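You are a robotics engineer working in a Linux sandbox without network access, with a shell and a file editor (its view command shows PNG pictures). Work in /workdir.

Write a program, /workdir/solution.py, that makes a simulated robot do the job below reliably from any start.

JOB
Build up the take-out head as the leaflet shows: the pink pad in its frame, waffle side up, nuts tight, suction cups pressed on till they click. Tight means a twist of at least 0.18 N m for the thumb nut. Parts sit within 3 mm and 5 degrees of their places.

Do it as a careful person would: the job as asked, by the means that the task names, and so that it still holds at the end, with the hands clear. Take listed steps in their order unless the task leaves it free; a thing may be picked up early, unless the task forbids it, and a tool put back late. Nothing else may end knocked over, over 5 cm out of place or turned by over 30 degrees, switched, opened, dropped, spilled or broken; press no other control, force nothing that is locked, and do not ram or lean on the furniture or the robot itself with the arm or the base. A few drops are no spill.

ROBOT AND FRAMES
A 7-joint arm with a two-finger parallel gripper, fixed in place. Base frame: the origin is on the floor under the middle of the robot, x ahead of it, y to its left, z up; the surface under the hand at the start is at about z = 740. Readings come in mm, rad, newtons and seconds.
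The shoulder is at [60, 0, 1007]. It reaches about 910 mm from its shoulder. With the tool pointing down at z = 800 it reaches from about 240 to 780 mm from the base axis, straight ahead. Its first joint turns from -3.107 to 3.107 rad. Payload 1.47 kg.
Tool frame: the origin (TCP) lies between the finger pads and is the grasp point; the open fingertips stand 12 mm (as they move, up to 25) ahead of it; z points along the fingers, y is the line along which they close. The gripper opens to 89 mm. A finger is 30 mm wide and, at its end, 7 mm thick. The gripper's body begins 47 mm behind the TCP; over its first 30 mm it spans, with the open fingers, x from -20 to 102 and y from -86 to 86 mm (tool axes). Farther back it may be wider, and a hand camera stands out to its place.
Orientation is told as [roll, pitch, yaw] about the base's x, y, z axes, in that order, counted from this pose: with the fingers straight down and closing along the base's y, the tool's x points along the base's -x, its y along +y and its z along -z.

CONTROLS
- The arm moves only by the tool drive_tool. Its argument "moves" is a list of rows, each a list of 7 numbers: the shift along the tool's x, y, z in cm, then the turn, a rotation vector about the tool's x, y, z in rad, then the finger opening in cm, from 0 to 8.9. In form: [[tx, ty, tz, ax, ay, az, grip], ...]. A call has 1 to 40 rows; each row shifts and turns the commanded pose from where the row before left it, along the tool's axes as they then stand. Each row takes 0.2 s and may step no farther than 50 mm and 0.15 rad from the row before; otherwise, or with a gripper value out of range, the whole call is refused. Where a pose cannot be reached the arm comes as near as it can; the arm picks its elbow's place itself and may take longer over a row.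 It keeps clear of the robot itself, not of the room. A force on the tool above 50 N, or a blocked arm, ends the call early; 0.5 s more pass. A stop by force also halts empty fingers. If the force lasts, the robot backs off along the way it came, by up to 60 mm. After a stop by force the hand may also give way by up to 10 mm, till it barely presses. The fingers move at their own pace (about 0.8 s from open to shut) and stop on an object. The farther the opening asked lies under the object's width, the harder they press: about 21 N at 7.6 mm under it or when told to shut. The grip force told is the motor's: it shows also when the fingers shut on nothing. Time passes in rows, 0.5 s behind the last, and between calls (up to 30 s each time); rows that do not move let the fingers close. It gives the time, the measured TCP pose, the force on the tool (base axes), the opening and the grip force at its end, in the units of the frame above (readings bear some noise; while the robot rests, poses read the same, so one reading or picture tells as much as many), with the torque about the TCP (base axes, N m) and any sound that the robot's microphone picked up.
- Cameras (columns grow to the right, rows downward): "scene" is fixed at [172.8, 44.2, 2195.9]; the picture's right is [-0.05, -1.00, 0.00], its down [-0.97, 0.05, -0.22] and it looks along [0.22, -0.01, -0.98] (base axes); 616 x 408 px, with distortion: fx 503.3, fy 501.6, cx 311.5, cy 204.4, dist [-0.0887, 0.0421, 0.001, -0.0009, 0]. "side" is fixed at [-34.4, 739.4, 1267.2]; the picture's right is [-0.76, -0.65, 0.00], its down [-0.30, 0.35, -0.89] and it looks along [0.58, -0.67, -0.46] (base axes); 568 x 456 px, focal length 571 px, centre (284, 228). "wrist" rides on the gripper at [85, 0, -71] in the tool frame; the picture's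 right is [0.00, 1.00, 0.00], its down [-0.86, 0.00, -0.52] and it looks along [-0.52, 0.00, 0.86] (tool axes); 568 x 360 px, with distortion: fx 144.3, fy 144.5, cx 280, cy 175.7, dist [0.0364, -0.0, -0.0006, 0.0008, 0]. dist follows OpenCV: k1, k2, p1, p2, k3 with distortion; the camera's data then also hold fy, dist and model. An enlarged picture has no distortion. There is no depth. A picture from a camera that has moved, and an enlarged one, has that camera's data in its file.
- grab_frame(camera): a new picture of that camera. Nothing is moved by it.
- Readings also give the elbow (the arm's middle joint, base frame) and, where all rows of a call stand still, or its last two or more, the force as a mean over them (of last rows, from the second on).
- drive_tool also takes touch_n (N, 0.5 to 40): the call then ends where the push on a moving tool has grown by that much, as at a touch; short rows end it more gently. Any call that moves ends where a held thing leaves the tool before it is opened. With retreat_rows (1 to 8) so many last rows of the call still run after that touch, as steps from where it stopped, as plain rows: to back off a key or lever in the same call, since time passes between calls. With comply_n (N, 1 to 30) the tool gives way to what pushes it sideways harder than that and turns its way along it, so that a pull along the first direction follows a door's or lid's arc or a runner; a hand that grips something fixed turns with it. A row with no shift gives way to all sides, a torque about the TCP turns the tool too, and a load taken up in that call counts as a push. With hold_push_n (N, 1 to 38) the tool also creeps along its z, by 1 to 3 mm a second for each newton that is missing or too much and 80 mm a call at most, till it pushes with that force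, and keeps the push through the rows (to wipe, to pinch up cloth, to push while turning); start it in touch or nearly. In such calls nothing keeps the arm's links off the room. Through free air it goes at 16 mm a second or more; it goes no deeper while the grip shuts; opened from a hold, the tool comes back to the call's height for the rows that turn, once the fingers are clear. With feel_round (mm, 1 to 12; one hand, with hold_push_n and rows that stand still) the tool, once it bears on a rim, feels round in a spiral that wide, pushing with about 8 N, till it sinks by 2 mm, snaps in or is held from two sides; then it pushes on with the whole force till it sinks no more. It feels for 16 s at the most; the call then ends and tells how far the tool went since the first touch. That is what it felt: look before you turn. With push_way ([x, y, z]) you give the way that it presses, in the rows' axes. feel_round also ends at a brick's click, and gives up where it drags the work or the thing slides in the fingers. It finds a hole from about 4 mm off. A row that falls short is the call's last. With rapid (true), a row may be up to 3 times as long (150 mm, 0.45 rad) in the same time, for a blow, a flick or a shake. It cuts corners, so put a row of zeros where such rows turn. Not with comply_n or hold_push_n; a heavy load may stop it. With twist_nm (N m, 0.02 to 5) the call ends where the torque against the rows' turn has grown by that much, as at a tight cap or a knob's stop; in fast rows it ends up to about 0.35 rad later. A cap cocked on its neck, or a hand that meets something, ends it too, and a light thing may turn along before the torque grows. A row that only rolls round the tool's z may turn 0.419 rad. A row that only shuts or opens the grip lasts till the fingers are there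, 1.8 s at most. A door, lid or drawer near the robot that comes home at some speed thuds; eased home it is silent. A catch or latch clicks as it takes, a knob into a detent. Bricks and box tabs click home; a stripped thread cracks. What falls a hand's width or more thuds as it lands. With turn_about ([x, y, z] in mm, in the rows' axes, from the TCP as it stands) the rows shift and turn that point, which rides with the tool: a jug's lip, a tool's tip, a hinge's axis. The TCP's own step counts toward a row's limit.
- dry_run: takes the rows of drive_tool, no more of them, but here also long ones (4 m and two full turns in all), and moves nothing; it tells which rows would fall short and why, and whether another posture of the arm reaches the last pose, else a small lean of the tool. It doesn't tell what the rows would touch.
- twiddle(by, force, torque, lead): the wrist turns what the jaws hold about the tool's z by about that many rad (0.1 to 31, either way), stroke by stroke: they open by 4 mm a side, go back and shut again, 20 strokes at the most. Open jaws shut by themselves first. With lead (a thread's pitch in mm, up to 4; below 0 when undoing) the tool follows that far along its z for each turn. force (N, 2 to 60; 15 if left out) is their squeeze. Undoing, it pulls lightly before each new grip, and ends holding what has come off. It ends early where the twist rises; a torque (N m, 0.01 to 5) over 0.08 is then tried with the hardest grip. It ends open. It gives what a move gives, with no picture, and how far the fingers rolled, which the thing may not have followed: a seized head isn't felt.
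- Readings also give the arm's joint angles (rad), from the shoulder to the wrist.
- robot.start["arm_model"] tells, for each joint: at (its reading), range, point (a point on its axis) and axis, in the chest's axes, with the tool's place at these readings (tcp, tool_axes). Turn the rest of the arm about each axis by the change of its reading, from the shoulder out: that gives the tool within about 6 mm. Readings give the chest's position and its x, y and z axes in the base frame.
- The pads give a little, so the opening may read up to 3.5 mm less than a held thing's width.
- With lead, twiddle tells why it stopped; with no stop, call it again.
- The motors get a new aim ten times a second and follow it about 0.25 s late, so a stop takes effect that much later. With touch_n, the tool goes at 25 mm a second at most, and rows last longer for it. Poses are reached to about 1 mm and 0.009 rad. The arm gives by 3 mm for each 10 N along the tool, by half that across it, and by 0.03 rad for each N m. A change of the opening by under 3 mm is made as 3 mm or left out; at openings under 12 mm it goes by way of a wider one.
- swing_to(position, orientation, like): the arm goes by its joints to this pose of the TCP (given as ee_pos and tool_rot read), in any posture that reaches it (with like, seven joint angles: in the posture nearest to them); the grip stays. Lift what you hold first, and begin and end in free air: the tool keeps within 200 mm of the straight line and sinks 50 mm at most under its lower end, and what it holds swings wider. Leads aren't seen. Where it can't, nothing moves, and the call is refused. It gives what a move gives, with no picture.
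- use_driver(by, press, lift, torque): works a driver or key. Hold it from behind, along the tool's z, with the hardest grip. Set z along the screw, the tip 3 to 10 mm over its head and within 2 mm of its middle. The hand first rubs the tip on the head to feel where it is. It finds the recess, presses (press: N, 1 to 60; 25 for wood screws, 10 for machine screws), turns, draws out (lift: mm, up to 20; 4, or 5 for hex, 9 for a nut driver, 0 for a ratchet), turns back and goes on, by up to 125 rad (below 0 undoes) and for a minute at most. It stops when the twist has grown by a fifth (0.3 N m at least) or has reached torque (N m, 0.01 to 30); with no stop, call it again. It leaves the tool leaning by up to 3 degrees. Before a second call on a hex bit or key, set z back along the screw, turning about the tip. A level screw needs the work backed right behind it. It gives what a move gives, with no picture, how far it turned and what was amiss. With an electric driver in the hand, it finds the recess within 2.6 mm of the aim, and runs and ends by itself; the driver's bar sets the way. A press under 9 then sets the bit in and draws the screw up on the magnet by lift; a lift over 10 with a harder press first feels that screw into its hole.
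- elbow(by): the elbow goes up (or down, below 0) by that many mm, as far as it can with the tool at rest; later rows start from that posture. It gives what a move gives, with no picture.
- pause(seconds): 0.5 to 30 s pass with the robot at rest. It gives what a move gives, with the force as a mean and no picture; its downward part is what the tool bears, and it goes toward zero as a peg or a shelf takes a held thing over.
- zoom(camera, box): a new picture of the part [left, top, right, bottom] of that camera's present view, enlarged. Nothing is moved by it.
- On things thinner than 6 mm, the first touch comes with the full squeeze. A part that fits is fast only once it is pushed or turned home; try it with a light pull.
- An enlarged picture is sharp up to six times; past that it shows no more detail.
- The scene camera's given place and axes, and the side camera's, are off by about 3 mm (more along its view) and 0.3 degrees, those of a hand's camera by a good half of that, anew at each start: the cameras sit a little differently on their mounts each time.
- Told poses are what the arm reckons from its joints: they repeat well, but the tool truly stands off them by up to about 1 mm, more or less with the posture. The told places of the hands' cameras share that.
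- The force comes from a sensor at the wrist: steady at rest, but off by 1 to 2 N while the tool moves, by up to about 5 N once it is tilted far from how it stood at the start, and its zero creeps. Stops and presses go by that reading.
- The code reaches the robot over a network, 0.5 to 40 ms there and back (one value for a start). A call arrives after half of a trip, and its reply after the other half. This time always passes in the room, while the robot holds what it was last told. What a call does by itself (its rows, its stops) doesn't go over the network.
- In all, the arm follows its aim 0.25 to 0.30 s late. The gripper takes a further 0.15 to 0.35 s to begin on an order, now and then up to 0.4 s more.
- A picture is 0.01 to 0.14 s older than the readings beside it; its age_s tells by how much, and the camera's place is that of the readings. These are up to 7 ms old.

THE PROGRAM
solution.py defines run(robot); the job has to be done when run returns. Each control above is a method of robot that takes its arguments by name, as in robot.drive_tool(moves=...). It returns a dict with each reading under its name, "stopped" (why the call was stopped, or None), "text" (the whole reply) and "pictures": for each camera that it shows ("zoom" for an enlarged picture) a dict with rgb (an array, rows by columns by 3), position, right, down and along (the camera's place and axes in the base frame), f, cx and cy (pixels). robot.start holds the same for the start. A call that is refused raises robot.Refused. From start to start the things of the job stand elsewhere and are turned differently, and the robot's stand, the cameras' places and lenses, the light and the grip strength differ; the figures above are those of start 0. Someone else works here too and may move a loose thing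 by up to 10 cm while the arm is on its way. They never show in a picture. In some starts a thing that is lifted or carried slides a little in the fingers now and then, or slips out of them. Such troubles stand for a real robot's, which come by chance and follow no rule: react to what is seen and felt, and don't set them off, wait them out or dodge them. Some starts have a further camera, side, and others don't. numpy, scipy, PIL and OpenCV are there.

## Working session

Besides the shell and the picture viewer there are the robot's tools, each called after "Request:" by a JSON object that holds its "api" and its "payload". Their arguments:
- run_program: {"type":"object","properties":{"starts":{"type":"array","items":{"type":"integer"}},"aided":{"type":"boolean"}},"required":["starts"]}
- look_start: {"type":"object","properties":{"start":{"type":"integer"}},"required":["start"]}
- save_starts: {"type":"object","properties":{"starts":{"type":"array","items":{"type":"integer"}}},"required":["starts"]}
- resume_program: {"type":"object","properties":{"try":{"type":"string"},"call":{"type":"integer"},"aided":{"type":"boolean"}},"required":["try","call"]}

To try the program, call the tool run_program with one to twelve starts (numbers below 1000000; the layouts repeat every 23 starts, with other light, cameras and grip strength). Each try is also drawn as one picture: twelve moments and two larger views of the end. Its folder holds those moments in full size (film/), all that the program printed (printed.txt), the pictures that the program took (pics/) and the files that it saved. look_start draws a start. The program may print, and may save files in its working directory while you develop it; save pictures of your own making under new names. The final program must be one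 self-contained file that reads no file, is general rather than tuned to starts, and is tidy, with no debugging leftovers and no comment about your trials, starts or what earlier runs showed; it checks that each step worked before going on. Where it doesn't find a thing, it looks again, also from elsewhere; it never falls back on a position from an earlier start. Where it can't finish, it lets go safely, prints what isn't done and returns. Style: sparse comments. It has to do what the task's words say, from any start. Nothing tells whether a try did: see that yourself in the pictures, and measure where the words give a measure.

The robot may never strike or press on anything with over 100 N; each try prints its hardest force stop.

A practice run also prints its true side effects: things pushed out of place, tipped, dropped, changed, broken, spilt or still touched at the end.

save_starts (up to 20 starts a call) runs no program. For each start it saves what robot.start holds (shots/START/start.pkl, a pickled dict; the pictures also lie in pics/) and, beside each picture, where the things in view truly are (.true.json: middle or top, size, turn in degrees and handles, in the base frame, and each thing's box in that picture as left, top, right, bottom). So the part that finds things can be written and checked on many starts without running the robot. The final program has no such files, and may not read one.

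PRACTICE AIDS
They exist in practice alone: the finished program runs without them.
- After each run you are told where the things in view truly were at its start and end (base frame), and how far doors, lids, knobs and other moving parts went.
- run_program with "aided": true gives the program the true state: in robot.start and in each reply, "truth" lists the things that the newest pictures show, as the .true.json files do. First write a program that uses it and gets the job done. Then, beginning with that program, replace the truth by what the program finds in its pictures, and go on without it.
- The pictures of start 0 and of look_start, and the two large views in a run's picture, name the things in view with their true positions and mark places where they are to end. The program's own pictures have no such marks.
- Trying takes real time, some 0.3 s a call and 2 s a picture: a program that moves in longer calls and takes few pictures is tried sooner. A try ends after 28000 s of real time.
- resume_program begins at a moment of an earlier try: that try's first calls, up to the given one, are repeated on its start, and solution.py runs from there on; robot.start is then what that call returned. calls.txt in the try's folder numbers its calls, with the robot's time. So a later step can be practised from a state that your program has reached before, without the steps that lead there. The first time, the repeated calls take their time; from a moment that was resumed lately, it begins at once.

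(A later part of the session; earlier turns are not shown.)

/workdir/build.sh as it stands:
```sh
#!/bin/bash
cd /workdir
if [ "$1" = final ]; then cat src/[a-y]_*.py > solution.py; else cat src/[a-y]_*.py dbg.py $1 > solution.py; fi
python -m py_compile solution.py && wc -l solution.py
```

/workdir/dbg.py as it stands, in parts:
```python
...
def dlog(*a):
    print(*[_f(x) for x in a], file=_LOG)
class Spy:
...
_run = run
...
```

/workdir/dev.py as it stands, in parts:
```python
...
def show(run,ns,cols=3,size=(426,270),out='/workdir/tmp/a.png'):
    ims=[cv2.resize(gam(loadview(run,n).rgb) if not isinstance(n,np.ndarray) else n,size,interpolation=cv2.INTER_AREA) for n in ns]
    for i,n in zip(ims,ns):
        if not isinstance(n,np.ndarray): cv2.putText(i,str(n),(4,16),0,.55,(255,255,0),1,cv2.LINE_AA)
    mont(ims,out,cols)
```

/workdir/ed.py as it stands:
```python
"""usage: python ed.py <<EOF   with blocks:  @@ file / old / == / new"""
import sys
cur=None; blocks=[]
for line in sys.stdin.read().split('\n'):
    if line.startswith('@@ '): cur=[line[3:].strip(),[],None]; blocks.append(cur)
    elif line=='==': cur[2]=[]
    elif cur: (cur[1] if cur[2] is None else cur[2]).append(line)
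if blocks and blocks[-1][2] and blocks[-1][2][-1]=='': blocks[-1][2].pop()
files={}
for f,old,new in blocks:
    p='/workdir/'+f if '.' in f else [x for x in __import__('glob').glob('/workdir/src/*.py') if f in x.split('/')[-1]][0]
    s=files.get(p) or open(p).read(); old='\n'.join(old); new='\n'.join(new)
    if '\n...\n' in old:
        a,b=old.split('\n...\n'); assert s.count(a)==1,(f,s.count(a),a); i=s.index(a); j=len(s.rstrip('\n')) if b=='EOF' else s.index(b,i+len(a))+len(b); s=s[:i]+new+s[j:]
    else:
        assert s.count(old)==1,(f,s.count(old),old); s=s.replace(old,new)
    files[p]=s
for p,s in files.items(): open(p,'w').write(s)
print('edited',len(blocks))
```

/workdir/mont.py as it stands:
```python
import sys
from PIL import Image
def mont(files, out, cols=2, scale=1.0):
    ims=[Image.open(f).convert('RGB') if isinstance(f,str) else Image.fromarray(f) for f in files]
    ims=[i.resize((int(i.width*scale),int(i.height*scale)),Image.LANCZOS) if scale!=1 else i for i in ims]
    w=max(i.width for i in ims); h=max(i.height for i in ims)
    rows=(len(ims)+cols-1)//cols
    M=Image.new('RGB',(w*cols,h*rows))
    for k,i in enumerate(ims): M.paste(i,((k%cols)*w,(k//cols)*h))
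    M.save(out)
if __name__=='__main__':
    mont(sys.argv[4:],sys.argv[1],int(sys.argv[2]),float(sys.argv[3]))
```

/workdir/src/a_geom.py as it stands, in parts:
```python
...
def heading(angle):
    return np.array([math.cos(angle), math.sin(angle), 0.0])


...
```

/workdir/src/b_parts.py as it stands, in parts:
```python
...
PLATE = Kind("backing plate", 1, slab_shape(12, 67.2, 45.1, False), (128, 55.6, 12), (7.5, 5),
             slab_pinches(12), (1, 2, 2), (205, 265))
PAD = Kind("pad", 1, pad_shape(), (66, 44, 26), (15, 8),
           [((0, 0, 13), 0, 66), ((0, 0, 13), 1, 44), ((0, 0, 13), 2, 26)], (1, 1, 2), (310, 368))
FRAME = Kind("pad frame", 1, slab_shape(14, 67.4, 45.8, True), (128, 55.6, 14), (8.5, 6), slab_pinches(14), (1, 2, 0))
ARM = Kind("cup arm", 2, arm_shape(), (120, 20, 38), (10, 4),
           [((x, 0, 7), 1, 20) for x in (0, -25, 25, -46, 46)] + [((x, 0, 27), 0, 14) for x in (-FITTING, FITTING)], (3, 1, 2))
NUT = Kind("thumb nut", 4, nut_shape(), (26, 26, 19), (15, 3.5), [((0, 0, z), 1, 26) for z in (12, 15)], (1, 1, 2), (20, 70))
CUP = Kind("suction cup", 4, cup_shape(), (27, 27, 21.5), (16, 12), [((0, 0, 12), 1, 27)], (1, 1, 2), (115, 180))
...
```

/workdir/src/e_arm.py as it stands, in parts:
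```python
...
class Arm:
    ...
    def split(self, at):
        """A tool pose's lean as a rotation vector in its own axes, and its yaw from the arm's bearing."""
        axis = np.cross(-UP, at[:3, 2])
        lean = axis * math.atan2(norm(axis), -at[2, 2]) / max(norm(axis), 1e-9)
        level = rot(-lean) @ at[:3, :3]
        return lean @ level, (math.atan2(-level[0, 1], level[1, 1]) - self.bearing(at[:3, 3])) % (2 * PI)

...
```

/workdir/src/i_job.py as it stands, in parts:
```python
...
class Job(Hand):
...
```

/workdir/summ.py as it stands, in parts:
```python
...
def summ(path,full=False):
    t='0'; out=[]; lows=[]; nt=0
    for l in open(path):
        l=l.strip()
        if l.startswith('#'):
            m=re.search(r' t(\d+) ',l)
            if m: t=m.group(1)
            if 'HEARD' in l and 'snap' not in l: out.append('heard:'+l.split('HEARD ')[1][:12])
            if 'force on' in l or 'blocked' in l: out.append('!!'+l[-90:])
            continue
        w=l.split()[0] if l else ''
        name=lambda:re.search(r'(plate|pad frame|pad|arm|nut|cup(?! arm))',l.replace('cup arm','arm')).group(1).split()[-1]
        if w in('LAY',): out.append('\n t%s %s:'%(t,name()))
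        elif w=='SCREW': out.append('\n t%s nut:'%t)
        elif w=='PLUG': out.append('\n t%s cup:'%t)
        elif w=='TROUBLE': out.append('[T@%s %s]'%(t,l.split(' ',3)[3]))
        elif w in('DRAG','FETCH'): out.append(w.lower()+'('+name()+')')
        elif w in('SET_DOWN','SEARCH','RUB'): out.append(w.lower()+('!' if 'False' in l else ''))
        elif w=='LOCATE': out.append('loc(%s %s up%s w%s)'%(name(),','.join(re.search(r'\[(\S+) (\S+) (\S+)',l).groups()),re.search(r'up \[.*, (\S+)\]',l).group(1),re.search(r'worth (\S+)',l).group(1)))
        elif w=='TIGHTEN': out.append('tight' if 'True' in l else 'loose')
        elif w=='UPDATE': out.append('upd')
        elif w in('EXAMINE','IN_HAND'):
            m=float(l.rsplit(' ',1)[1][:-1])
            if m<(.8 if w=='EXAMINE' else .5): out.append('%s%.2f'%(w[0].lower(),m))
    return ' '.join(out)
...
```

```bash
cd /workdir && export OMP_NUM_THREADS=1 && python ed.py <<'EOT'
@@ e_arm
        """Turns a flipped shoulder back, at a place where the upper arm stands upright."""
==
        """Turns a flipped shoulder back, in free air where the upper arm stands nearly upright."""
@@ e_arm
self.shoulder + 480 * heading(bearing)
==
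self.shoulder + 410 * heading(bearing)
EOT
./build.sh; cat exp_drop.py | head -70
```

```text
edited 2
1819 solution.py

import random
def views_of(self, place, half, top):
    arm, bench, views, used = self.arm, self.bench, [], []
    place, solids = np.array([*place[:2], TABLE + 20]), bench.solids()
    for side in (-1.9, 0, 1.9):
        ways = sorted(itertools.product(np.arange(-5, 6) * 0.38, (0, 0.3, 0.6, 0.85)), key=lambda way: abs(way[0] - side) + 2 * way[1])
        for yaw, tilt in ways:
            turn = tool_turn(arm.bearing(place) + PI + yaw, tilt)
            tool = pose(place - turn @ (15, 0, 135 + 50 * tilt), turn)
            if all(abs(yaw - other) > 0.5 for other in used) and bench.room(tool, 30, solids) > 8:
                used.append(yaw); arm.opening = 30
                self.travel(tool)
                views.append(self.eyes.look([place - 20 * UP, place + top * UP], half))
                break
    return views
def run(robot):
    spy = Spy(robot); job = Job(spy); job.troubled = False
    seed = int(abs(robot.start['pictures']['scene']['position'][0]) * 1000); rnd = random.Random(seed)
    truth = {}
    zoom = robot.zoom
    cases = []
    steps = job.steps()
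    job.work(*next(steps))
    key = round(job.bench.head[1, 3] / 50) + round(sum(t.at[0, 3] for t in job.bench.loose) / 37)
    stage = (0, 1, 2, 2, 3, 3)[key % 6]
    print('stage', stage)
    for k in range(stage): job.work(*next(steps))
    head = job.bench.head
    order = {0: [PLATE, ARM, FRAME, PAD, ARM], 1: [PAD, FRAME, ARM, ARM], 2: [FRAME, ARM, ARM], 3: [ARM, ARM]}[stage] + [NUT, CUP, NUT, CUP, NUT, CUP]
    done = []
    for n, kind in enumerate(order):
        try:
            things = [t for t in job.bench.loose if t.kind is kind and t not in done]
            goal = {ARM: head @ flat(rnd.choice((-1, 1)) * OUTER, 0, GROOVE, PI / 2), NUT: head @ flat(rnd.choice((-53, 53, 108)), 0, 60),
                    CUP: head @ flat(rnd.choice((-1, 1)) * OUTER, rnd.choice((-48, 48)), 60)}.get(kind, head @ flat(z=DECK))
            thing = next((t for t in things if job.pick(t)), None)
            if thing is None: continue
            onhead = n == 0 or (kind is ARM and stage == 3) or (kind.round and rnd.random() < .5)
            if onhead: spot = goal @ flat(rnd.uniform(-25, 25), rnd.uniform(-25, 25), 0, rnd.uniform(-.4, .4))
            else: spot = flat(*job.bench.free_spot(thing, job.arm.at[:3, 3]), rnd.uniform(-3, 3))
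            tools = [spot @ flat(yaw=t) @ job.hold() for t in kind.turns]
            tool = job.over(min(tools, key=lambda t: abs(job.arm.split(t)[1] - PI)))
            if not onhead and not kind.round: tool = tool @ pose(turn=rot((rnd.uniform(-.5, .5), rnd.uniform(-.2, .2), 0)))
            job.travel(shifted(tool, (-30, 0, 10)))
            job.thing = None; job.arm.opening = kind.width + 25
            job.arm.shift(np.array([45., 0, 0]), step=12)
            job.arm.drive([], still=8)
            job.park()
            r = spy.grab_frame(camera='scene'); spy.p -= 1
            tr = [t for t in r['truth'] if kind.name in t['name']]
            known = [t.middle() for t in job.bench.loose + job.bench.built if t.kind is kind]
            t = max(tr, key=lambda t: min([norm(np.array(t['centre']) - m) for m in known] + [999]))
            c = np.array(t['centre']); p0 = spy.p
            dlog('CASE', kind, str(t))
            job.eyes.look([c + (i, j, 0) for i in (-115, 115) for j in (-210, 210)], 45, 'scene')
            vs = views_of(job, c + (rnd.uniform(-6, 6), rnd.uniform(-6, 6), 0), kind.length / 2 + 20, 50)
            cases.append(dict(kind=kind.name, truth=t, pics=list(range(p0, spy.p)), head=head, leaflet=job.bench.leaflet, mount=job.eyes.mount,
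                              loose=[(x.kind.name, x.at) for x in job.bench.loose], built=[(x.kind.name, x.at) for x in job.bench.built]))
            _pk.dump(cases, open('cases.pkl', 'wb'))
            thing.at = flat(c[0], c[1], c[2] - kind.height / 2, math.radians(t['yaw']) + PI / 2 * (kind is ARM)); job.bench.loose.append(thing); done.append(thing)
        except Exception as e:
            dlog('EXC', repr(e)); job.thing = None
            job.arm.grip(70); job.arm.shift(UP * 60)
    job.park()
```

```bash
cd /workdir && cat > exp_slip.py <<'EOT'

import random as _random
_JOB = []
_init = Job.__init__
def _i(self, robot):
    _init(self, robot); _JOB.append(self)
Job.__init__ = _i
SEED = 1
ODDS = {PLATE: .3, PAD: .25, FRAME: .3, ARM: .4, NUT: .12, CUP: .12}
class Slippy:
    def __init__(s, robot):
        s._r = robot; s.start = robot.start; s.Refused = robot.Refused
        s.rnd = _random.Random(int(abs(robot.start['pictures']['scene']['position'][0]) * 1000) + SEED); s.thing = None; s.left = None; s.count = 0
    def __getattr__(s, name): return getattr(s._r, name)
    def drive_tool(s, moves, **k):
        thing = _JOB[0].thing if _JOB else None
        if thing is not s.thing:
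            s.thing = thing
            s.left = s.rnd.randrange(1, 19) if thing and s.count < 4 and s.rnd.random() < ODDS[thing.kind] * (1 if _JOB[0].seen is not s.__dict__.get('seen') else .3) else None
            s.seen = _JOB[0].seen
        if thing and s.left is not None and not k and np.abs(np.array(moves)[:, :3]).sum() > 1.5:
            if s.left < len(moves) and len(moves) < 34:
                moves = [list(m) for m in moves] + [[0.] * 7 for _ in range(6)]
                for m in moves[s.left:s.left + 4]: m[6] = min(8.9, _JOB[0].arm.gap / 10 + 1.2)
                dlog('DROP', thing.kind, 'row', s.left); s.left = None; s.count += 1
            else: s.left = max(0, s.left - len(moves))
        return s._r.drive_tool(moves=moves, **k)
def run(robot):
    _run(Spy(Slippy(robot)))
EOT
./build.sh exp_slip.py && python - <<'EOT'
import re
s=open('/workdir/summ.py').read()
s=s.replace("elif w=='UPDATE'","elif w=='DROP': out.append('DROP')\n        elif w=='UPDATE'")
s=s.replace("out.append('[T@%s %s]'%(t,l.split(' ',3)[3]))","out.append('[T@%s %s]'%(t,l.split(' ',3)[3].replace('the ','').replace(' out of fingers','')[:44]))")
s=s.replace("            if 'force on' in l","            if ' sw ' in l: out.append('SWING')\n            if 'force on' in l")
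open('/workdir/summ.py','w').write(s)
EOT
```

```text
1848 solution.py
```

Request:
{"api": "run_program", "payload": {"starts": [0,1,2,3,4,5,6,7,8,9,10,11], "aided": true}}

```text
start 0: the program ran to its end; ended at 1602 s after 933 calls; force stops 0; side effects: none; picture: runs/024_start0/film.png
truly, at the start (base frame, mm): backing plate middle [369.0, 247.0, 746.0], turned 30.0 degrees; pink waffle pad middle [527.0, 234.0, 753.0], turned -27.0 degrees; pad frame middle [651.0, 389.0, 747.0], turned 108.0 degrees; cup arm middle [459.0, 24.0, 759.0], turned 163.0 degrees; cup arm middle [843.0, -218.0, 759.0], turned 175.0 degrees; thumb nut middle [552.0, -314.0, 749.0], turned 105.0 degrees; suction cup middle [732.0, 96.0, 751.0], turned 1.0 degrees; thumb nut middle [493.0, -106.0, 749.0], turned -20.0 degrees; suction cup middle [642.0, -158.0, 751.0], turned -175.0 degrees; thumb nut middle [510.0, -208.0, 749.0], turned 112.0 degrees; suction cup middle [320.0, -74.0, 751.0], turned -172.0 degrees; thumb nut middle [571.0, -401.0, 749.0], turned 73.0 degrees; suction cup middle [749.0, -274.0, 751.0], turned 73.0 degrees
truly, at the end (base frame, mm): backing plate middle [620.0, 20.0, 778.0], turned -90.0 degrees; pink waffle pad middle [620.0, 19.0, 793.0], turned -90.0 degrees; pad frame middle [620.0, 20.0, 791.0], turned 90.0 degrees; cup arm middle [620.0, -88.0, 787.0], turned -90.0 degrees; cup arm middle [621.0, 128.0, 787.0], turned 90.0 degrees; thumb nut middle [620.0, -88.0, 791.0], turned 107.0 degrees; suction cup middle [668.0, -88.0, 809.0], turned -14.0 degrees; thumb nut middle [620.0, -33.0, 807.0], turned -30.0 degrees; suction cup middle [572.0, -88.0, 809.0], turned -175.0 degrees; thumb nut middle [620.0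, 73.0, 807.0], turned 105.0 degrees; suction cup middle [573.0, 127.0, 809.0], turned -142.0 degrees; thumb nut middle [620.0, 128.0, 791.0], turned 95.0 degrees; suction cup middle [669.0, 128.0, 809.0], turned 132.0 degrees
Trouble: the pad doesn't go into its place.
Trouble: the pad frame slipped out of the fingers.
Trouble: the pad frame slipped out of the fingers.
Trouble: the cup arm slipped out of the fingers.
Trouble: the cup arm slipped out of the fingers.
The take-out head is built.

start 1: the program ran to its end; ended at 1053 s after 450 calls; force stops 0; side effects: none; picture: runs/024_start1/film.png
truly, at the start (base frame, mm): backing plate middle [424.0, 230.0, 746.0], turned 35.0 degrees; pink waffle pad middle [592.0, 339.0, 753.0], turned -179.0 degrees; pad frame middle [690.0, 207.0, 747.0], turned -130.0 degrees; cup arm middle [441.0, -62.0, 759.0], turned 69.0 degrees; cup arm middle [499.0, 79.0, 759.0], turned 171.0 degrees; thumb nut middle [595.0, -121.0, 749.0], turned -9.0 degrees; suction cup middle [755.0, 88.0, 751.0], turned -17.0 degrees; thumb nut middle [482.0, -342.0, 749.0], turned 74.0 degrees; suction cup middle [608.0, -403.0, 751.0], turned -38.0 degrees; thumb nut middle [609.0, -187.0, 749.0], turned 69.0 degrees; suction cup middle [479.0, -155.0, 751.0], turned -36.0 degrees; thumb nut middle [733.0, -364.0, 749.0], turned 164.0 degrees; suction cup middle [742.0, -126.0, 751.0], turned -114.0 degrees
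truly, at the end (base frame, mm): backing plate middle [554.0, 126.0, 751.0], turned 77.0 degrees; pink waffle pad middle [592.0, 339.0, 753.0], turned -179.0 degrees; pad frame middle [690.0, 207.0, 747.0], turned -130.0 degrees; cup arm middle [441.0, -62.0, 759.0], turned 69.0 degrees; cup arm middle [495.0, 80.0, 759.0], turned 168.0 degrees; thumb nut middle [595.0, -121.0, 749.0], turned -9.0 degrees; suction cup middle [755.0, 88.0, 751.0], turned -17.0 degrees; thumb nut middle [482.0, -342.0, 749.0], turned 74.0 degrees; suction cup middle [608.0, -403.0, 751.0], turned -38.0 degrees; thumb nut middle [609.0, -187.0, 749.0], turned 69.0 degrees; suction cup middle [479.0, -155.0, 751.0], turned -36.0 degrees; thumb nut middle [733.0, -364.0, 749.0], turned 164.0 degrees; suction cup middle [742.0, -126.0, 751.0], turned -114.0 degrees
Trouble: the backing plate slipped out of the fingers.
Trouble: the thumb nut wasn't where it had been.
Trouble: the backing plate slipped out of the fingers.
Trouble: the thumb nut wasn't where it had been.
Trouble: the backing plate is hemmed in.
Trouble: the backing plate is hemmed in.
Trouble: the backing plate is hemmed in.
Trouble: the backing plate is hemmed in.
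Trouble: the backing plate is hemmed in.
Trouble: the backing plate is hemmed in.
Trouble: the backing plate is hemmed in.
Trouble: the backing plate is hemmed in.
Not done: backing plate, and the steps after it.

start 2: the program ran to its end; ended at 1252 s after 723 calls; force stops 0; side effects: none; picture: runs/024_start2/film.png
truly, at the start (base frame, mm): backing plate middle [455.0, 171.0, 746.0], turned -161.0 degrees; pink waffle pad middle [495.0, 274.0, 753.0], turned -8.0 degrees; pad frame middle [645.0, 595.0, 747.0], turned 75.0 degrees; cup arm middle [701.0, 76.0, 759.0], turned -15.0 degrees; cup arm middle [513.0, -49.0, 759.0], turned 0.0 degrees; thumb nut middle [638.0, -200.0, 749.0], turned 99.0 degrees; suction cup middle [778.0, 97.0, 751.0], turned -110.0 degrees; thumb nut middle [668.0, -102.0, 749.0], turned -29.0 degrees; suction cup middle [751.0, -36.0, 751.0], turned 98.0 degrees; thumb nut middle [545.0, 77.0, 749.0], turned 86.0 degrees; suction cup middle [697.0, -207.0, 751.0], turned -62.0 degrees; thumb nut middle [422.0, 76.0, 749.0], turned -150.0 degrees; suction cup middle [761.0, 162.0, 751.0], turned -155.0 degrees
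truly, at the end (base frame, mm): backing plate middle [620.0, 220.0, 778.0], turned -90.0 degrees; pink waffle pad middle [620.0, 220.0, 793.0], turned 90.0 degrees; pad frame middle [619.0, 220.0, 791.0], turned 90.0 degrees; cup arm middle [621.0, 112.0, 787.0], turned -90.0 degrees; cup arm middle [620.0, 328.0, 787.0], turned 90.0 degrees; thumb nut middle [620.0, 328.0, 791.0], turned 119.0 degrees; suction cup middle [573.0, 112.0, 809.0], turned -125.0 degrees; thumb nut middle [620.0, 112.0, 791.0], turned -38.0 degrees; suction cup middle [668.0, 328.0, 809.0], turned 83.0 degrees; thumb nut middle [620.0, 167.0, 807.0], turned 76.0 degrees; suction cup middle [572.0, 328.0, 809.0], turned -16.0 degrees; thumb nut middle [620.0, 273.0, 807.0], turned 154.0 degrees; suction cup middle [669.0, 112.0, 809.0], turned -171.0 degrees
Trouble: the pad wasn't where it had been.
Trouble: the pad slipped out of the fingers.
Trouble: the cup arm slipped out of the fingers.
Trouble: the cup arm slipped out of the fingers.
The take-out head is built.

start 3: the program ran to its end; ended at 1085 s after 677 calls; force stops 0; side effects: none; picture: runs/024_start3/film.png
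truly, at the start (base frame, mm): backing plate middle [446.0, 336.0, 746.0], turned -161.0 degrees; pink waffle pad middle [732.0, 294.0, 753.0], turned 149.0 degrees; pad frame middle [651.0, 429.0, 747.0], turned -38.0 degrees; cup arm middle [734.0, 83.0, 759.0], turned -99.0 degrees; cup arm middle [352.0, -89.0, 759.0], turned -47.0 degrees; thumb nut middle [439.0, 97.0, 749.0], turned -42.0 degrees; suction cup middle [564.0, 32.0, 751.0], turned -123.0 degrees; thumb nut middle [545.0, 130.0, 749.0], turned -15.0 degrees; suction cup middle [562.0, -123.0, 751.0], turned -11.0 degrees; thumb nut middle [500.0, 235.0, 749.0], turned 3.0 degrees; suction cup middle [708.0, -111.0, 751.0], turned -34.0 degrees; thumb nut middle [530.0, -184.0, 749.0], turned 19.0 degrees; suction cup middle [722.0, -5.0, 751.0], turned -164.0 degrees
truly, at the end (base frame, mm): backing plate middle [621.0, 220.0, 778.0], turned -90.0 degrees; pink waffle pad middle [621.0, 220.0, 793.0], turned 90.0 degrees; pad frame middle [620.0, 220.0, 791.0], turned 90.0 degrees; cup arm middle [621.0, 112.0, 787.0], turned -90.0 degrees; cup arm middle [620.0, 328.0, 787.0], turned -90.0 degrees; thumb nut middle [620.0, 112.0, 791.0], turned -66.0 degrees; suction cup middle [573.0, 112.0, 809.0], turned -138.0 degrees; thumb nut middle [620.0, 167.0, 807.0], turned -21.0 degrees; suction cup middle [572.0, 328.0, 809.0], turned 33.0 degrees; thumb nut middle [620.0, 273.0, 807.0], turned -68.0 degrees; suction cup middle [668.0, 328.0, 809.0], turned 10.0 degrees; thumb nut middle [620.0, 328.0, 791.0], turned 37.0 degrees; suction cup middle [669.0, 112.0, 809.0], turned -163.0 degrees
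Trouble: the backing plate slipped out of the fingers.
The take-out head is built.

start 4: the program ran to its end; ended at 1382 s after 807 calls; force stops 0; side effects: none; picture: runs/024_start4/film.png
truly, at the start (base frame, mm): backing plate middle [401.0, 457.0, 746.0], turned -27.0 degrees; pink waffle pad middle [749.0, 298.0, 753.0], turned -110.0 degrees; pad frame middle [604.0, 584.0, 747.0], turned 78.0 degrees; cup arm middle [510.0, 186.0, 759.0], turned -116.0 degrees; cup arm middle [554.0, 108.0, 759.0], turned 95.0 degrees; thumb nut middle [579.0, 20.0, 749.0], turned -172.0 degrees; suction cup middle [656.0, -69.0, 751.0], turned -120.0 degrees; thumb nut middle [527.0, -46.0, 749.0], turned -132.0 degrees; suction cup middle [510.0, 53.0, 751.0], turned 31.0 degrees; thumb nut middle [675.0, 170.0, 749.0], turned -152.0 degrees; suction cup middle [388.0, 219.0, 751.0], turned -1.0 degrees; thumb nut middle [610.0, -217.0, 749.0], turned 27.0 degrees; suction cup middle [664.0, -123.0, 751.0], turned -19.0 degrees
truly, at the end (base frame, mm): backing plate middle [620.0, 270.0, 778.0], turned -90.0 degrees; pink waffle pad middle [620.0, 270.0, 793.0], turned -90.0 degrees; pad frame middle [620.0, 269.0, 791.0], turned 90.0 degrees; cup arm middle [620.0, 378.0, 787.0], turned 90.0 degrees; cup arm middle [620.0, 162.0, 787.0], turned 90.0 degrees; thumb nut middle [620.0, 323.0, 807.0], turned 143.0 degrees; suction cup middle [668.0, 162.0, 809.0], turned -105.0 degrees; thumb nut middle [620.0, 162.0, 791.0], turned -129.0 degrees; suction cup middle [572.0, 162.0, 809.0], turned 31.0 degrees; thumb nut middle [620.0, 217.0, 807.0], turned -86.0 degrees; suction cup middle [668.0, 378.0, 809.0], turned 88.0 degrees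; thumb nut middle [620.0, 378.0, 791.0], turned 45.0 degrees; suction cup middle [572.0, 378.0, 809.0], turned 26.0 degrees
Trouble: the pad slipped out of the fingers.
Trouble: row 1 steps farther than a row can; nothing moved.
Trouble: the cup arm slipped out of the fingers.
Trouble: the cup arm slipped out of the fingers.
Trouble: the suction cup slipped out of the fingers.
Trouble: the suction cup wasn't where it had been.
The take-out head is built.

start 5: the program ran to its end; ended at 2152 s after 1245 calls; force stops 0; side effects: none; picture: runs/024_start5/film.png
truly, at the start (base frame, mm): backing plate middle [445.0, 442.0, 746.0], turned 73.0 degrees; pink waffle pad middle [592.0, 539.0, 753.0], turned 165.0 degrees; pad frame middle [435.0, 606.0, 747.0], turned -137.0 degrees; cup arm middle [488.0, 279.0, 759.0], turned -141.0 degrees; cup arm middle [834.0, 34.0, 759.0], turned -34.0 degrees; thumb nut middle [546.0, 3.0, 749.0], turned -81.0 degrees; suction cup middle [773.0, -58.0, 751.0], turned -38.0 degrees; thumb nut middle [726.0, 64.0, 749.0], turned 88.0 degrees; suction cup middle [609.0, 174.0, 751.0], turned -125.0 degrees; thumb nut middle [479.0, 113.0, 749.0], turned -62.0 degrees; suction cup middle [499.0, -141.0, 751.0], turned 12.0 degrees; thumb nut middle [548.0, -163.0, 749.0], turned -174.0 degrees; suction cup middle [646.0, 109.0, 751.0], turned 90.0 degrees
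truly, at the end (base frame, mm): backing plate middle [620.0, 320.0, 778.0], turned 90.0 degrees; pink waffle pad middle [620.0, 320.0, 793.0], turned -90.0 degrees; pad frame middle [620.0, 320.0, 791.0], turned 90.0 degrees; cup arm middle [621.0, 428.0, 787.0], turned 90.0 degrees; cup arm middle [747.0, 185.0, 750.0], turned 113.0 degrees; thumb nut middle [620.0, 212.0, 791.0], turned -65.0 degrees; suction cup middle [401.0, 179.0, 751.0], turned 88.0 degrees; thumb nut middle [620.0, 373.0, 807.0], turned 48.0 degrees; suction cup middle [568.0, 214.0, 751.0], turned 132.0 degrees; thumb nut middle [620.0, 267.0, 807.0], turned -74.0 degrees; suction cup middle [428.0, 35.0, 751.0], turned 117.0 degrees; thumb nut middle [620.0, 428.0, 791.0], turned -151.0 degrees; suction cup middle [580.0, 60.0, 751.0], turned -19.0 degrees
Trouble: the pad frame slipped out of the fingers.
Trouble: the pad frame slipped out of the fingers.
Trouble: the cup arm slipped out of the fingers.
Trouble: the cup arm slipped out of the fingers.
Trouble: the suction cup doesn't sit in its place.
Trouble: the suction cup doesn't sit in its place.
Trouble: the suction cup wasn't where it had been.
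Trouble: the suction cup doesn't sit in its place.
Trouble: the hand can't get at the suction cup.
Trouble: the hand can't get at the suction cup.
Trouble: the hand can't get at the suction cup.
Trouble: the hand can't get at the suction cup.
Trouble: the suction cup doesn't sit in its place.
Trouble: the suction cup doesn't sit in its place.
Trouble: the suction cup doesn't sit in its place.
Trouble: the suction cup wasn't where it had been.
Not done: suction cup, and the steps after it.

start 6: the program ran to its end; ended at 1628 s after 969 calls; force stops 0; side effects: none; picture: runs/024_start6/film.png
truly, at the start (base frame, mm): backing plate middle [462.0, 198.0, 746.0], turned 67.0 degrees; pink waffle pad middle [687.0, 316.0, 753.0], turned -46.0 degrees; pad frame middle [480.0, 453.0, 747.0], turned -84.0 degrees; cup arm middle [550.0, -106.0, 759.0], turned 76.0 degrees; cup arm middle [601.0, -232.0, 759.0], turned -169.0 degrees; thumb nut middle [742.0, 58.0, 749.0], turned 71.0 degrees; suction cup middle [721.0, -57.0, 751.0], turned 65.0 degrees; thumb nut middle [387.0, -232.0, 749.0], turned 15.0 degrees; suction cup middle [577.0, 23.0, 751.0], turned -151.0 degrees; thumb nut middle [662.0, 33.0, 749.0], turned 157.0 degrees; suction cup middle [721.0, -134.0, 751.0], turned 102.0 degrees; thumb nut middle [467.0, -235.0, 749.0], turned 104.0 degrees; suction cup middle [674.0, -239.0, 751.0], turned 12.0 degrees
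truly, at the end (base frame, mm): backing plate middle [620.0, 170.0, 778.0], turned 90.0 degrees; pink waffle pad middle [620.0, 171.0, 793.0], turned -90.0 degrees; pad frame middle [620.0, 170.0, 791.0], turned -90.0 degrees; cup arm middle [621.0, 62.0, 787.0], turned 90.0 degrees; cup arm middle [621.0, 278.0, 787.0], turned -90.0 degrees; thumb nut middle [620.0, 278.0, 791.0], turned 64.0 degrees; suction cup middle [669.0, 62.0, 809.0], turned 43.0 degrees; thumb nut middle [620.0, 62.0, 791.0], turned 39.0 degrees; suction cup middle [573.0, 277.0, 809.0], turned -180.0 degrees; thumb nut middle [620.0, 117.0, 807.0], turned 78.0 degrees; suction cup middle [347.0, 62.0, 752.0], turned -88.0 degrees; thumb nut middle [620.0, 223.0, 807.0], turned 119.0 degrees; suction cup middle [669.0, 278.0, 809.0], turned 56.0 degrees
Trouble: the thumb nut slipped out of the fingers.
Trouble: the thumb nut slipped out of the fingers.
Trouble: the thumb nut wasn't where it had been.
Trouble: the thumb nut wasn't caught by the fingers.
Trouble: the cup arm slipped out of the fingers.
Trouble: the suction cup slipped out of the fingers.
Trouble: the suction cup slipped out of the fingers.
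Trouble: the suction cup slipped out of the fingers.
Trouble: the suction cup wasn't where it had been.
The take-out head is built.

start 7: the program ran to its end; ended at 1362 s after 787 calls; force stops 0; side effects: none; picture: runs/024_start7/film.png
truly, at the start (base frame, mm): backing plate middle [594.0, 333.0, 746.0], turned -100.0 degrees; pink waffle pad middle [494.0, 307.0, 753.0], turned -105.0 degrees; pad frame middle [815.0, 377.0, 747.0], turned 10.0 degrees; cup arm middle [549.0, -40.0, 759.0], turned -95.0 degrees; cup arm middle [490.0, -205.0, 759.0], turned -93.0 degrees; thumb nut middle [500.0, 180.0, 749.0], turned -107.0 degrees; suction cup middle [579.0, -312.0, 751.0], turned -58.0 degrees; thumb nut middle [538.0, 22.0, 749.0], turned -113.0 degrees; suction cup middle [491.0, -132.0, 751.0], turned 13.0 degrees; thumb nut middle [434.0, 14.0, 749.0], turned 146.0 degrees; suction cup middle [767.0, -140.0, 751.0], turned 14.0 degrees; thumb nut middle [571.0, -122.0, 749.0], turned -19.0 degrees; suction cup middle [763.0, -261.0, 751.0], turned 77.0 degrees
truly, at the end (base frame, mm): backing plate middle [620.0, 120.0, 778.0], turned -90.0 degrees; pink waffle pad middle [620.0, 120.0, 793.0], turned -90.0 degrees; pad frame middle [620.0, 120.0, 791.0], turned 90.0 degrees; cup arm middle [621.0, 12.0, 787.0], turned -90.0 degrees; cup arm middle [620.0, 228.0, 787.0], turned -90.0 degrees; thumb nut middle [620.0, 173.0, 807.0], turned -156.0 degrees; suction cup middle [668.0, 228.0, 809.0], turned -4.0 degrees; thumb nut middle [620.0, 67.0, 807.0], turned -121.0 degrees; suction cup middle [573.0, 12.0, 809.0], turned 27.0 degrees; thumb nut middle [620.0, 228.0, 791.0], turned 148.0 degrees; suction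 cup middle [669.0, 12.0, 809.0], turned 28.0 degrees; thumb nut middle [620.0, 12.0, 791.0], turned -24.0 degrees; suction cup middle [572.0, 228.0, 809.0], turned 142.0 degrees
Trouble: the pad frame slipped out of the fingers.
Trouble: the pad frame wasn't where it had been.
Trouble: the pad frame slipped out of the fingers.
Trouble: the cup arm slipped out of the fingers.
The take-out head is built.

start 8: the program ran to its end; ended at 1393 s after 801 calls; force stops 0; side effects: none; picture: runs/024_start8/film.png
truly, at the start (base frame, mm): backing plate middle [732.0, 271.0, 746.0], turned -72.0 degrees; pink waffle pad middle [507.0, 362.0, 753.0], turned 176.0 degrees; pad frame middle [606.0, 534.0, 747.0], turned -105.0 degrees; cup arm middle [607.0, -275.0, 759.0], turned -58.0 degrees; cup arm middle [424.0, 265.0, 759.0], turned -2.0 degrees; thumb nut middle [428.0, -246.0, 749.0], turned 158.0 degrees; suction cup middle [652.0, 32.0, 751.0], turned -149.0 degrees; thumb nut middle [772.0, -52.0, 749.0], turned 39.0 degrees; suction cup middle [530.0, -139.0, 751.0], turned 67.0 degrees; thumb nut middle [557.0, 87.0, 749.0], turned 70.0 degrees; suction cup middle [525.0, -55.0, 751.0], turned 25.0 degrees; thumb nut middle [691.0, -139.0, 749.0], turned -140.0 degrees; suction cup middle [653.0, -78.0, 751.0], turned 150.0 degrees
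truly, at the end (base frame, mm): backing plate middle [620.0, 220.0, 778.0], turned -90.0 degrees; pink waffle pad middle [620.0, 220.0, 793.0], turned 90.0 degrees; pad frame middle [620.0, 220.0, 791.0], turned -90.0 degrees; cup arm middle [621.0, 328.0, 787.0], turned -90.0 degrees; cup arm middle [621.0, 112.0, 787.0], turned -90.0 degrees; thumb nut middle [620.0, 328.0, 791.0], turned 92.0 degrees; suction cup middle [573.0, 112.0, 809.0], turned -165.0 degrees; thumb nut middle [620.0, 273.0, 807.0], turned -4.0 degrees; suction cup middle [669.0, 328.0, 809.0], turned 112.0 degrees; thumb nut middle [620.0, 167.0, 807.0], turned 91.0 degrees; suction cup middle [573.0, 328.0, 809.0], turned 40.0 degrees; thumb nut middle [620.0, 112.0, 791.0], turned -134.0 degrees; suction cup middle [669.0, 112.0, 809.0], turned 166.0 degrees
Trouble: the pad slipped out of the fingers.
Trouble: the cup arm slipped out of the fingers.
Trouble: the cup arm slipped out of the fingers.
Trouble: the thumb nut slipped out of the fingers.
The take-out head is built.

start 9: the program ran to its end; ended at 1227 s after 707 calls; force stops 0; side effects: none; picture: runs/024_start9/film.png
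truly, at the start (base frame, mm): backing plate middle [494.0, 436.0, 746.0], turned 134.0 degrees; pink waffle pad middle [632.0, 393.0, 753.0], turned 75.0 degrees; pad frame middle [783.0, 438.0, 747.0], turned 39.0 degrees; cup arm middle [582.0, -156.0, 759.0], turned 93.0 degrees; cup arm middle [776.0, -183.0, 759.0], turned -171.0 degrees; thumb nut middle [743.0, 27.0, 749.0], turned 118.0 degrees; suction cup middle [750.0, 277.0, 751.0], turned 7.0 degrees; thumb nut middle [689.0, -127.0, 749.0], turned -148.0 degrees; suction cup middle [745.0, 132.0, 751.0], turned 29.0 degrees; thumb nut middle [423.0, -154.0, 749.0], turned -62.0 degrees; suction cup middle [470.0, -239.0, 751.0], turned 81.0 degrees; thumb nut middle [439.0, -44.0, 749.0], turned 14.0 degrees; suction cup middle [568.0, 95.0, 751.0], turned -160.0 degrees
truly, at the end (base frame, mm): backing plate middle [670.0, 170.0, 778.0], turned 90.0 degrees; pink waffle pad middle [670.0, 171.0, 793.0], turned 90.0 degrees; pad frame middle [671.0, 170.0, 791.0], turned 90.0 degrees; cup arm middle [670.0, 62.0, 787.0], turned 90.0 degrees; cup arm middle [670.0, 278.0, 787.0], turned -90.0 degrees; thumb nut middle [670.0, 117.0, 807.0], turned 104.0 degrees; suction cup middle [718.0, 278.0, 809.0], turned -100.0 degrees; thumb nut middle [670.0, 223.0, 807.0], turned -178.0 degrees; suction cup middle [718.0, 62.0, 809.0], turned 30.0 degrees; thumb nut middle [670.0, 278.0, 791.0], turned -40.0 degrees; suction cup middle [622.0, 278.0, 809.0], turned 141.0 degrees; thumb nut middle [670.0, 62.0, 791.0], turned -2.0 degrees; suction cup middle [622.0, 62.0, 809.0], turned 170.0 degrees
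Trouble: the backing plate slipped out of the fingers.
Trouble: the pad wasn't where it had been.
The take-out head is built.

start 10: the program ran to its end; ended at 1300 s after 781 calls; force stops 0; side effects: none; picture: runs/024_start10/film.png
truly, at the start (base frame, mm): backing plate middle [561.0, 110.0, 746.0], turned -76.0 degrees; pink waffle pad middle [405.0, 52.0, 753.0], turned -76.0 degrees; pad frame middle [688.0, 199.0, 747.0], turned -178.0 degrees; cup arm middle [674.0, -255.0, 759.0], turned -98.0 degrees; cup arm middle [790.0, -451.0, 759.0], turned 54.0 degrees; thumb nut middle [382.0, -209.0, 749.0], turned 125.0 degrees; suction cup middle [759.0, -5.0, 751.0], turned -114.0 degrees; thumb nut middle [702.0, -340.0, 749.0], turned 108.0 degrees; suction cup middle [556.0, -175.0, 751.0], turned -77.0 degrees; thumb nut middle [412.0, -432.0, 749.0], turned 132.0 degrees; suction cup middle [584.0, -419.0, 751.0], turned -12.0 degrees; thumb nut middle [439.0, -150.0, 749.0], turned 14.0 degrees; suction cup middle [488.0, -313.0, 751.0], turned -13.0 degrees
truly, at the end (base frame, mm): backing plate middle [620.0, -80.0, 778.0], turned -90.0 degrees; pink waffle pad middle [620.0, -80.0, 793.0], turned -90.0 degrees; pad frame middle [620.0, -81.0, 791.0], turned 90.0 degrees; cup arm middle [620.0, -188.0, 787.0], turned -90.0 degrees; cup arm middle [620.0, 28.0, 787.0], turned 90.0 degrees; thumb nut middle [620.0, -27.0, 807.0], turned 154.0 degrees; suction cup middle [668.0, -188.0, 809.0], turned -130.0 degrees; thumb nut middle [620.0, -133.0, 807.0], turned -167.0 degrees; suction cup middle [572.0, 28.0, 809.0], turned 31.0 degrees; thumb nut middle [620.0, -188.0, 791.0], turned 139.0 degrees; suction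 cup middle [668.0, 28.0, 809.0], turned 33.0 degrees; thumb nut middle [620.0, 28.0, 791.0], turned 74.0 degrees; suction cup middle [572.0, -188.0, 809.0], turned 17.0 degrees
Trouble: the thumb nut slipped out of the fingers.
Trouble: the thumb nut slipped out of the fingers.
Trouble: the suction cup wasn't caught by the fingers.
Trouble: the suction cup slipped out of the fingers.
Trouble: the suction cup wasn't where it had been.
The take-out head is built.

start 11: the program ran to its end; ended at 1703 s after 913 calls; force stops 0; side effects: none; picture: runs/024_start11/film.png
truly, at the start (base frame, mm): backing plate middle [724.0, 263.0, 746.0], turned -78.0 degrees; pink waffle pad middle [533.0, 363.0, 753.0], turned 164.0 degrees; pad frame middle [639.0, 495.0, 747.0], turned -128.0 degrees; cup arm middle [454.0, -253.0, 759.0], turned -152.0 degrees; cup arm middle [514.0, 246.0, 759.0], turned 46.0 degrees; thumb nut middle [659.0, 98.0, 749.0], turned -111.0 degrees; suction cup middle [584.0, -47.0, 751.0], turned 12.0 degrees; thumb nut middle [568.0, -282.0, 749.0], turned 179.0 degrees; suction cup middle [491.0, 150.0, 751.0], turned -106.0 degrees; thumb nut middle [716.0, -96.0, 749.0], turned 125.0 degrees; suction cup middle [609.0, 23.0, 751.0], turned -100.0 degrees; thumb nut middle [473.0, 103.0, 749.0], turned 105.0 degrees; suction cup middle [418.0, -72.0, 751.0], turned 72.0 degrees
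truly, at the end (base frame, mm): backing plate middle [620.0, 220.0, 778.0], turned -90.0 degrees; pink waffle pad middle [620.0, 220.0, 793.0], turned 90.0 degrees; pad frame middle [620.0, 220.0, 791.0], turned -90.0 degrees; cup arm middle [621.0, 328.0, 787.0], turned -90.0 degrees; cup arm middle [621.0, 112.0, 787.0], turned -90.0 degrees; thumb nut middle [620.0, 167.0, 807.0], turned 149.0 degrees; suction cup middle [669.0, 328.0, 809.0], turned 28.0 degrees; thumb nut middle [620.0, 328.0, 791.0], turned -146.0 degrees; suction cup middle [573.0, 111.0, 809.0], turned -120.0 degrees; thumb nut middle [620.0, 112.0, 791.0], turned 113.0 degrees; suction cup middle [669.0, 112.0, 809.0], turned -83.0 degrees; thumb nut middle [620.0, 273.0, 807.0], turned 63.0 degrees; suction cup middle [573.0, 328.0, 809.0], turned 118.0 degrees
Trouble: the backing plate slipped out of the fingers.
Trouble: the backing plate slipped out of the fingers.
Trouble: the backing plate wasn't where it had been.
Trouble: the backing plate wasn't where it had been.
Trouble: the backing plate wasn't where it had been.
Trouble: the backing plate slipped out of the fingers.
Trouble: the backing plate slipped out of the fingers.
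The take-out head is built.
```

```bash
cd /workdir; python summ.py 024 5 6 1 | cut -c1-2300
```

```text
== start 5 upd  |48 plate:  |95 pad: fetch(pad) set_down i0.42 e0.77  |154 frame: DROP heard:thud [T@170 pad frame slipped] search upd upd loc(frame 513.2,476.7,740.7 up1.0 w1.47)  |217 frame: DROP [T@263 pad frame slipped] search upd loc(frame 498.7,323.8,739.3 up1.0 w1.23)  |287 frame: e0.78  |355 nut: tight  |497 nut: tight fetch(cup) set_down  |667 arm: DROP [T@681 cup arm slipped] search upd upd loc(arm 479.5,272.8,741.1 up1.0 w1.32)  |716 arm: rub rub e0.74  |792 arm: DROP [T@812 cup arm slipped] search upd upd loc(arm 576.8,352.5,792.5 up-0.15 w0.16) loc(arm 619.6,212.3,768.6 up1.0 w1.04)  |892 arm: fetch(arm) set_down  |976 nut: loose tight  |1132 nut: tight  |1280 cup: i0.44 i0.47 e0.08 [T@1303 suction cup doesn't sit in its place] search upd loc(cup 569.3,212.5,741.3 up1.0 w0.52) upd loc(cup 571.3,212.8,740.9 up1.0 w0.57) upd upd upd upd loc(cup 570.4,213.3,742.2 up1.0 w0.55) upd upd upd loc(cup 569.4,212.7,741.5 up1.0 w0.59) upd upd loc(cup 565.9,212.6,743.0 up0.98 w0.46) upd upd upd upd upd upd upd upd upd upd  |1510 cup: i0.43 i0.28 e0.02 [T@1533 suction cup doesn't sit in its place] search upd loc(cup 570.8,212.6,762.5 up1.0 w1.02) upd upd upd upd loc(cup 570.9,212.4,762.5 up1.0 w1.01)  |1596 cup: fetch(cup) set_down fetch(cup) e0.24 [T@1636 suction cup wasn't where it had been] search upd loc(cup 567.4,211.3,741.7 up0.99 w0.5) upd loc(cup 570.5,213.6,742.3 up1.0 w0.58) upd upd upd upd loc(cup 570.0,212.9,743.3 up1.0 w0.53) upd upd upd loc(cup 569.9,212.8,742.1 up1.0 w0.61)  |1773 cup: i0.41 i0.32 e0.05 [T@1814 suction cup doesn't sit in its place] search upd loc(cup 558.5,225.6,748.6 up0.37 w1.07)  |1835 cup: fetch(cup) drag(cup) [T@1835 hand can't get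 at suction cup]  |1857 cup: fetch(cup) drag(cup) [T@1857 hand can't get at suction cup]  |1866 cup: fetch(cup) drag(cup) [T@1866 hand can't get at suction cup]  |1876 cup: fetch(cup) drag(cup) [T@1876 hand can't get at suction cup]  |1885 cup: i0.44 i0.44 e0.08 [T@1907 suction cup doesn't sit in its place] search upd loc(cup 587.8,182.1,748.2 up0.33 w1.83)  |1927 cup: fetch(cup) set_down i0.37 i0.28 e0.00 [T@1994 suction cup doesn't sit in its place] search upd loc(cup 511.9,163.9,748.9 up0.34 w1.78)  |2014 cup: fetch(cup) set_down e0.02 [T@2081 suction cup doesn't sit in its place] search upd loc
== start 6 upd  |52 plate:  |98 pad:  |123 frame:  |154 nut: loose tight  |312 nut: DROP heard:thud [T@329 thumb nut slipped] search upd loc(nut 619.3,115.7,798.7 up1.0 w1.66)  |351 nut: fetch(nut) [T@378 thumb nut slipped] search upd loc(nut 679.8,77.3,754.0 up0.01 w1.64)  |399 nut: fetch(nut) e0.70 set_down fetch(nut) e0.71 [T@449 thumb nut wasn't where it had been] search upd loc(nut 425.7,151.1,753.9 up0.23 w-0.63) loc(nut 419.7,150.9,753.6 up-0.0 w1.99)  |496 nut: fetch(nut) set_down [T@555 thumb nut wasn't caught by fingers] search upd loc(nut 545.5,-188.7,740.6 up1.0 w1.03)  |574 nut: tight fetch(cup) set_down  |773 arm: rub  |809 arm: heard:thud [T@825 cup arm slipped] search upd loc(arm 604.1,-103.9,740.9 up1.0 w1.44)  |845 arm: rub e0.79  |912 nut: tight  |1063 nut: loose tight  |1232 cup: i0.35 DROP heard:thud [T@1247 suction cup slipped] search upd loc(cup 733.1,110.9,740.1 up1.0 w1.21)  |1267 cup: i0.30 i0.31  |1308 cup: i0.42 i0.42  |1335 cup: i0.49 heard:thud [T@1349 suction cup slipped] search upd loc(cup 572.3,62.0,798.4 up1.0 w1.29)  |1368 cup: fetch(cup) heard:pop set_down i0.41 DROP heard:thud [T@1415 suction cup slipped] search upd upd loc(cup 475.7,117.9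,761.8 up-1.0 w2.24)  |1447 cup: fetch(cup) set_down fetch(cup) e0.47 [T@1493 suction cup wasn't where it had been] search upd loc(cup 429.4,135.3,748.4 up0.32 w1.6)  |1513 cup: fetch(cup) set_down i0.40  |1587 cup: i0.44
== start 1 upd  |47 plate: DROP [T@78 backing plate slipped] search upd loc(nut 476.3,-153.9,747.1 up0.98 w1.04) upd loc(plate 424.2,230.1,740.6 up1.0 w1.65)  |150 plate: fetch(nut) e0.35 [T@185 thumb nut wasn't where it had been] search upd loc(nut 479.9,-342.3,739.9 up1.0 w0.96) loc(cup 475.0,-154.9,741.1 up0.99 w1.23)  |238 plate: DROP heard:thud [T@270 backing plate slipped] search upd loc(nut 476.4,-154.6,746.4 up0.99 w1.06) loc(plate 539.6,75.1,756.7 up-0.99 w1.12) upd  |361 plate: fetch(nut) e0.33 [T@376 thumb nut wasn't where it had been] search upd loc(cup 475.4,-154.7,740.5 up0.99 w1.26) loc(nut 491.4,-85.0,745.3 up0.82 w-0.37) loc(nut 595.2,-124.2,740.7 up0.99 w0.71)  |451 plate: fetch(plate) drag(plate) search upd loc(plate 548.4,103.9,756.1 up-0.99 w1.25) upd loc(nut 481.0,-342.3,740.5 up1.0 w0.98) fetch(plate) drag(plate) search upd loc(plate 548.0,63.3,755.8 up-0.99 w1.23) fetch(plate) drag(plate) search upd loc(plate 549.1,100.4,756.1 up-0.99 w1.28) fetch(plate) drag(plate) search upd loc(plate 549.9,60.4,756.2 up-0.99 w1.19) upd loc(arm 440.6,-63.1,740.3 up1.0 w1.26) fetch(plate) drag(plate) search upd loc(plate 550.5,96.5,756.3 up-0.99 w1.25) fetch(plate) drag(plate) search upd loc(plate 552.6,125.1,756.3 up-0.99 w1.28) fetch(plate) drag(plate) [T@963 backing plate is hemmed in]  |967 plate: fetch(plate) drag(plate) [T@973 backing plate is hemmed in]  |977 plate: fetch(plate) drag(plate) [T@985 backing plate is hemmed in]  |989 plate: fetch(plate) drag(plate) [T@995 backing plate is hemmed in]  |999 plate: fetch(plate) drag(plate) [T@1006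 backing plate is hemmed in]  |1010 plate: fetch(plate) drag(plate) [T@1020 backing plate is hemmed in]  |1025 plate: fetch(plate) drag(plate) [T@1031 backing plate is hemmed in]  |1035 plate: fetch(plate) drag(plate) [T@1042 backing plate is hemmed in]
```

```bash
cd /workdir && cat logpics.py | head -20; grep -n "^CALIB\|^LOOSE" runs/024_start1/log.txt | head -4 | cut -c1-330; python - <<'EOT'
from dev import *
import re
run='runs/024_start1'
L=open(run+'/log.txt').read().split('\n')
idx=[i for i,l in enumerate(L) if l.startswith('LOCATE')]
def before(i,n): return [int(l.split('pic ')[1]) for l in L[:i] if ' pic ' in l][-n:]
ns=before(idx[0],4)+before(idx[-1],3)+before(idx[7],2); print(ns)
show(run,ns,3)
EOT
```

```text
from dev import *
import re
def after(run,pat,k=0):
    L=open(run+'/log.txt').read().split('\n'); i=[i for i,l in enumerate(L) if re.match(pat,l)][k]
    return [int(l.split()[-1]) for l in L[i:] if ' zoom ' in l]
if __name__=='__main__':
    ims=[]
    run='runs/021_start48'; ns=after(run,'IDENTIFY')[:4]
    ims+=[cv2.resize(gam(loadview(run,n).rgb),(400,254),interpolation=cv2.INTER_AREA) for n in ns]
    run='runs/021_start28'; ns=after(run,'IDENTIFY')[:3]+after(run,'INSERT',6)[:1]
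    ims+=[cv2.resize(gam(loadview(run,n).rgb),(400,254),interpolation=cv2.INTER_AREA) for n in ns]
    mont(ims,'tmp/a.png',4)
40:CALIBRATE . [612.6 19.4 740.0 y1.572 l0.000] -> [619.8 18.8 739.9 y1.567 l0.000]
43:LOOSE *plate(426,226,740) *pad(591,334,740) *nut(596,-121,740) *nut(611,-185,740) *nut(733,-360,740) *nut(487,-340,740) *cup(610,-399,740) *cup(481,-155,740) *cup(742,-125,740) *cup(754,87,740) *frame(688,205,740) *arm(500,78,740) *arm(444,-63,740)
73:LOOSE pad(591,334,740) *nut(485,-150,740) nut(596,-121,740) nut(611,-185,740) nut(733,-360,740) cup(742,-125,740) cup(754,87,740) cup(610,-399,740) frame(688,205,740) arm(500,78,740) arm(444,-63,740)
98:LOOSE *plate(425,228,740) pad(591,334,740) nut(478,-155,747) nut(611,-185,740) nut(596,-121,740) nut(733,-360,740) cup(610,-399,740) cup(742,-125,740) cup(754,87,740) frame(688,205,740) arm(444,-63,740) arm(500,78,740)
[18, 19, 20, 21, 122, 123, 124, 66, 67]
```

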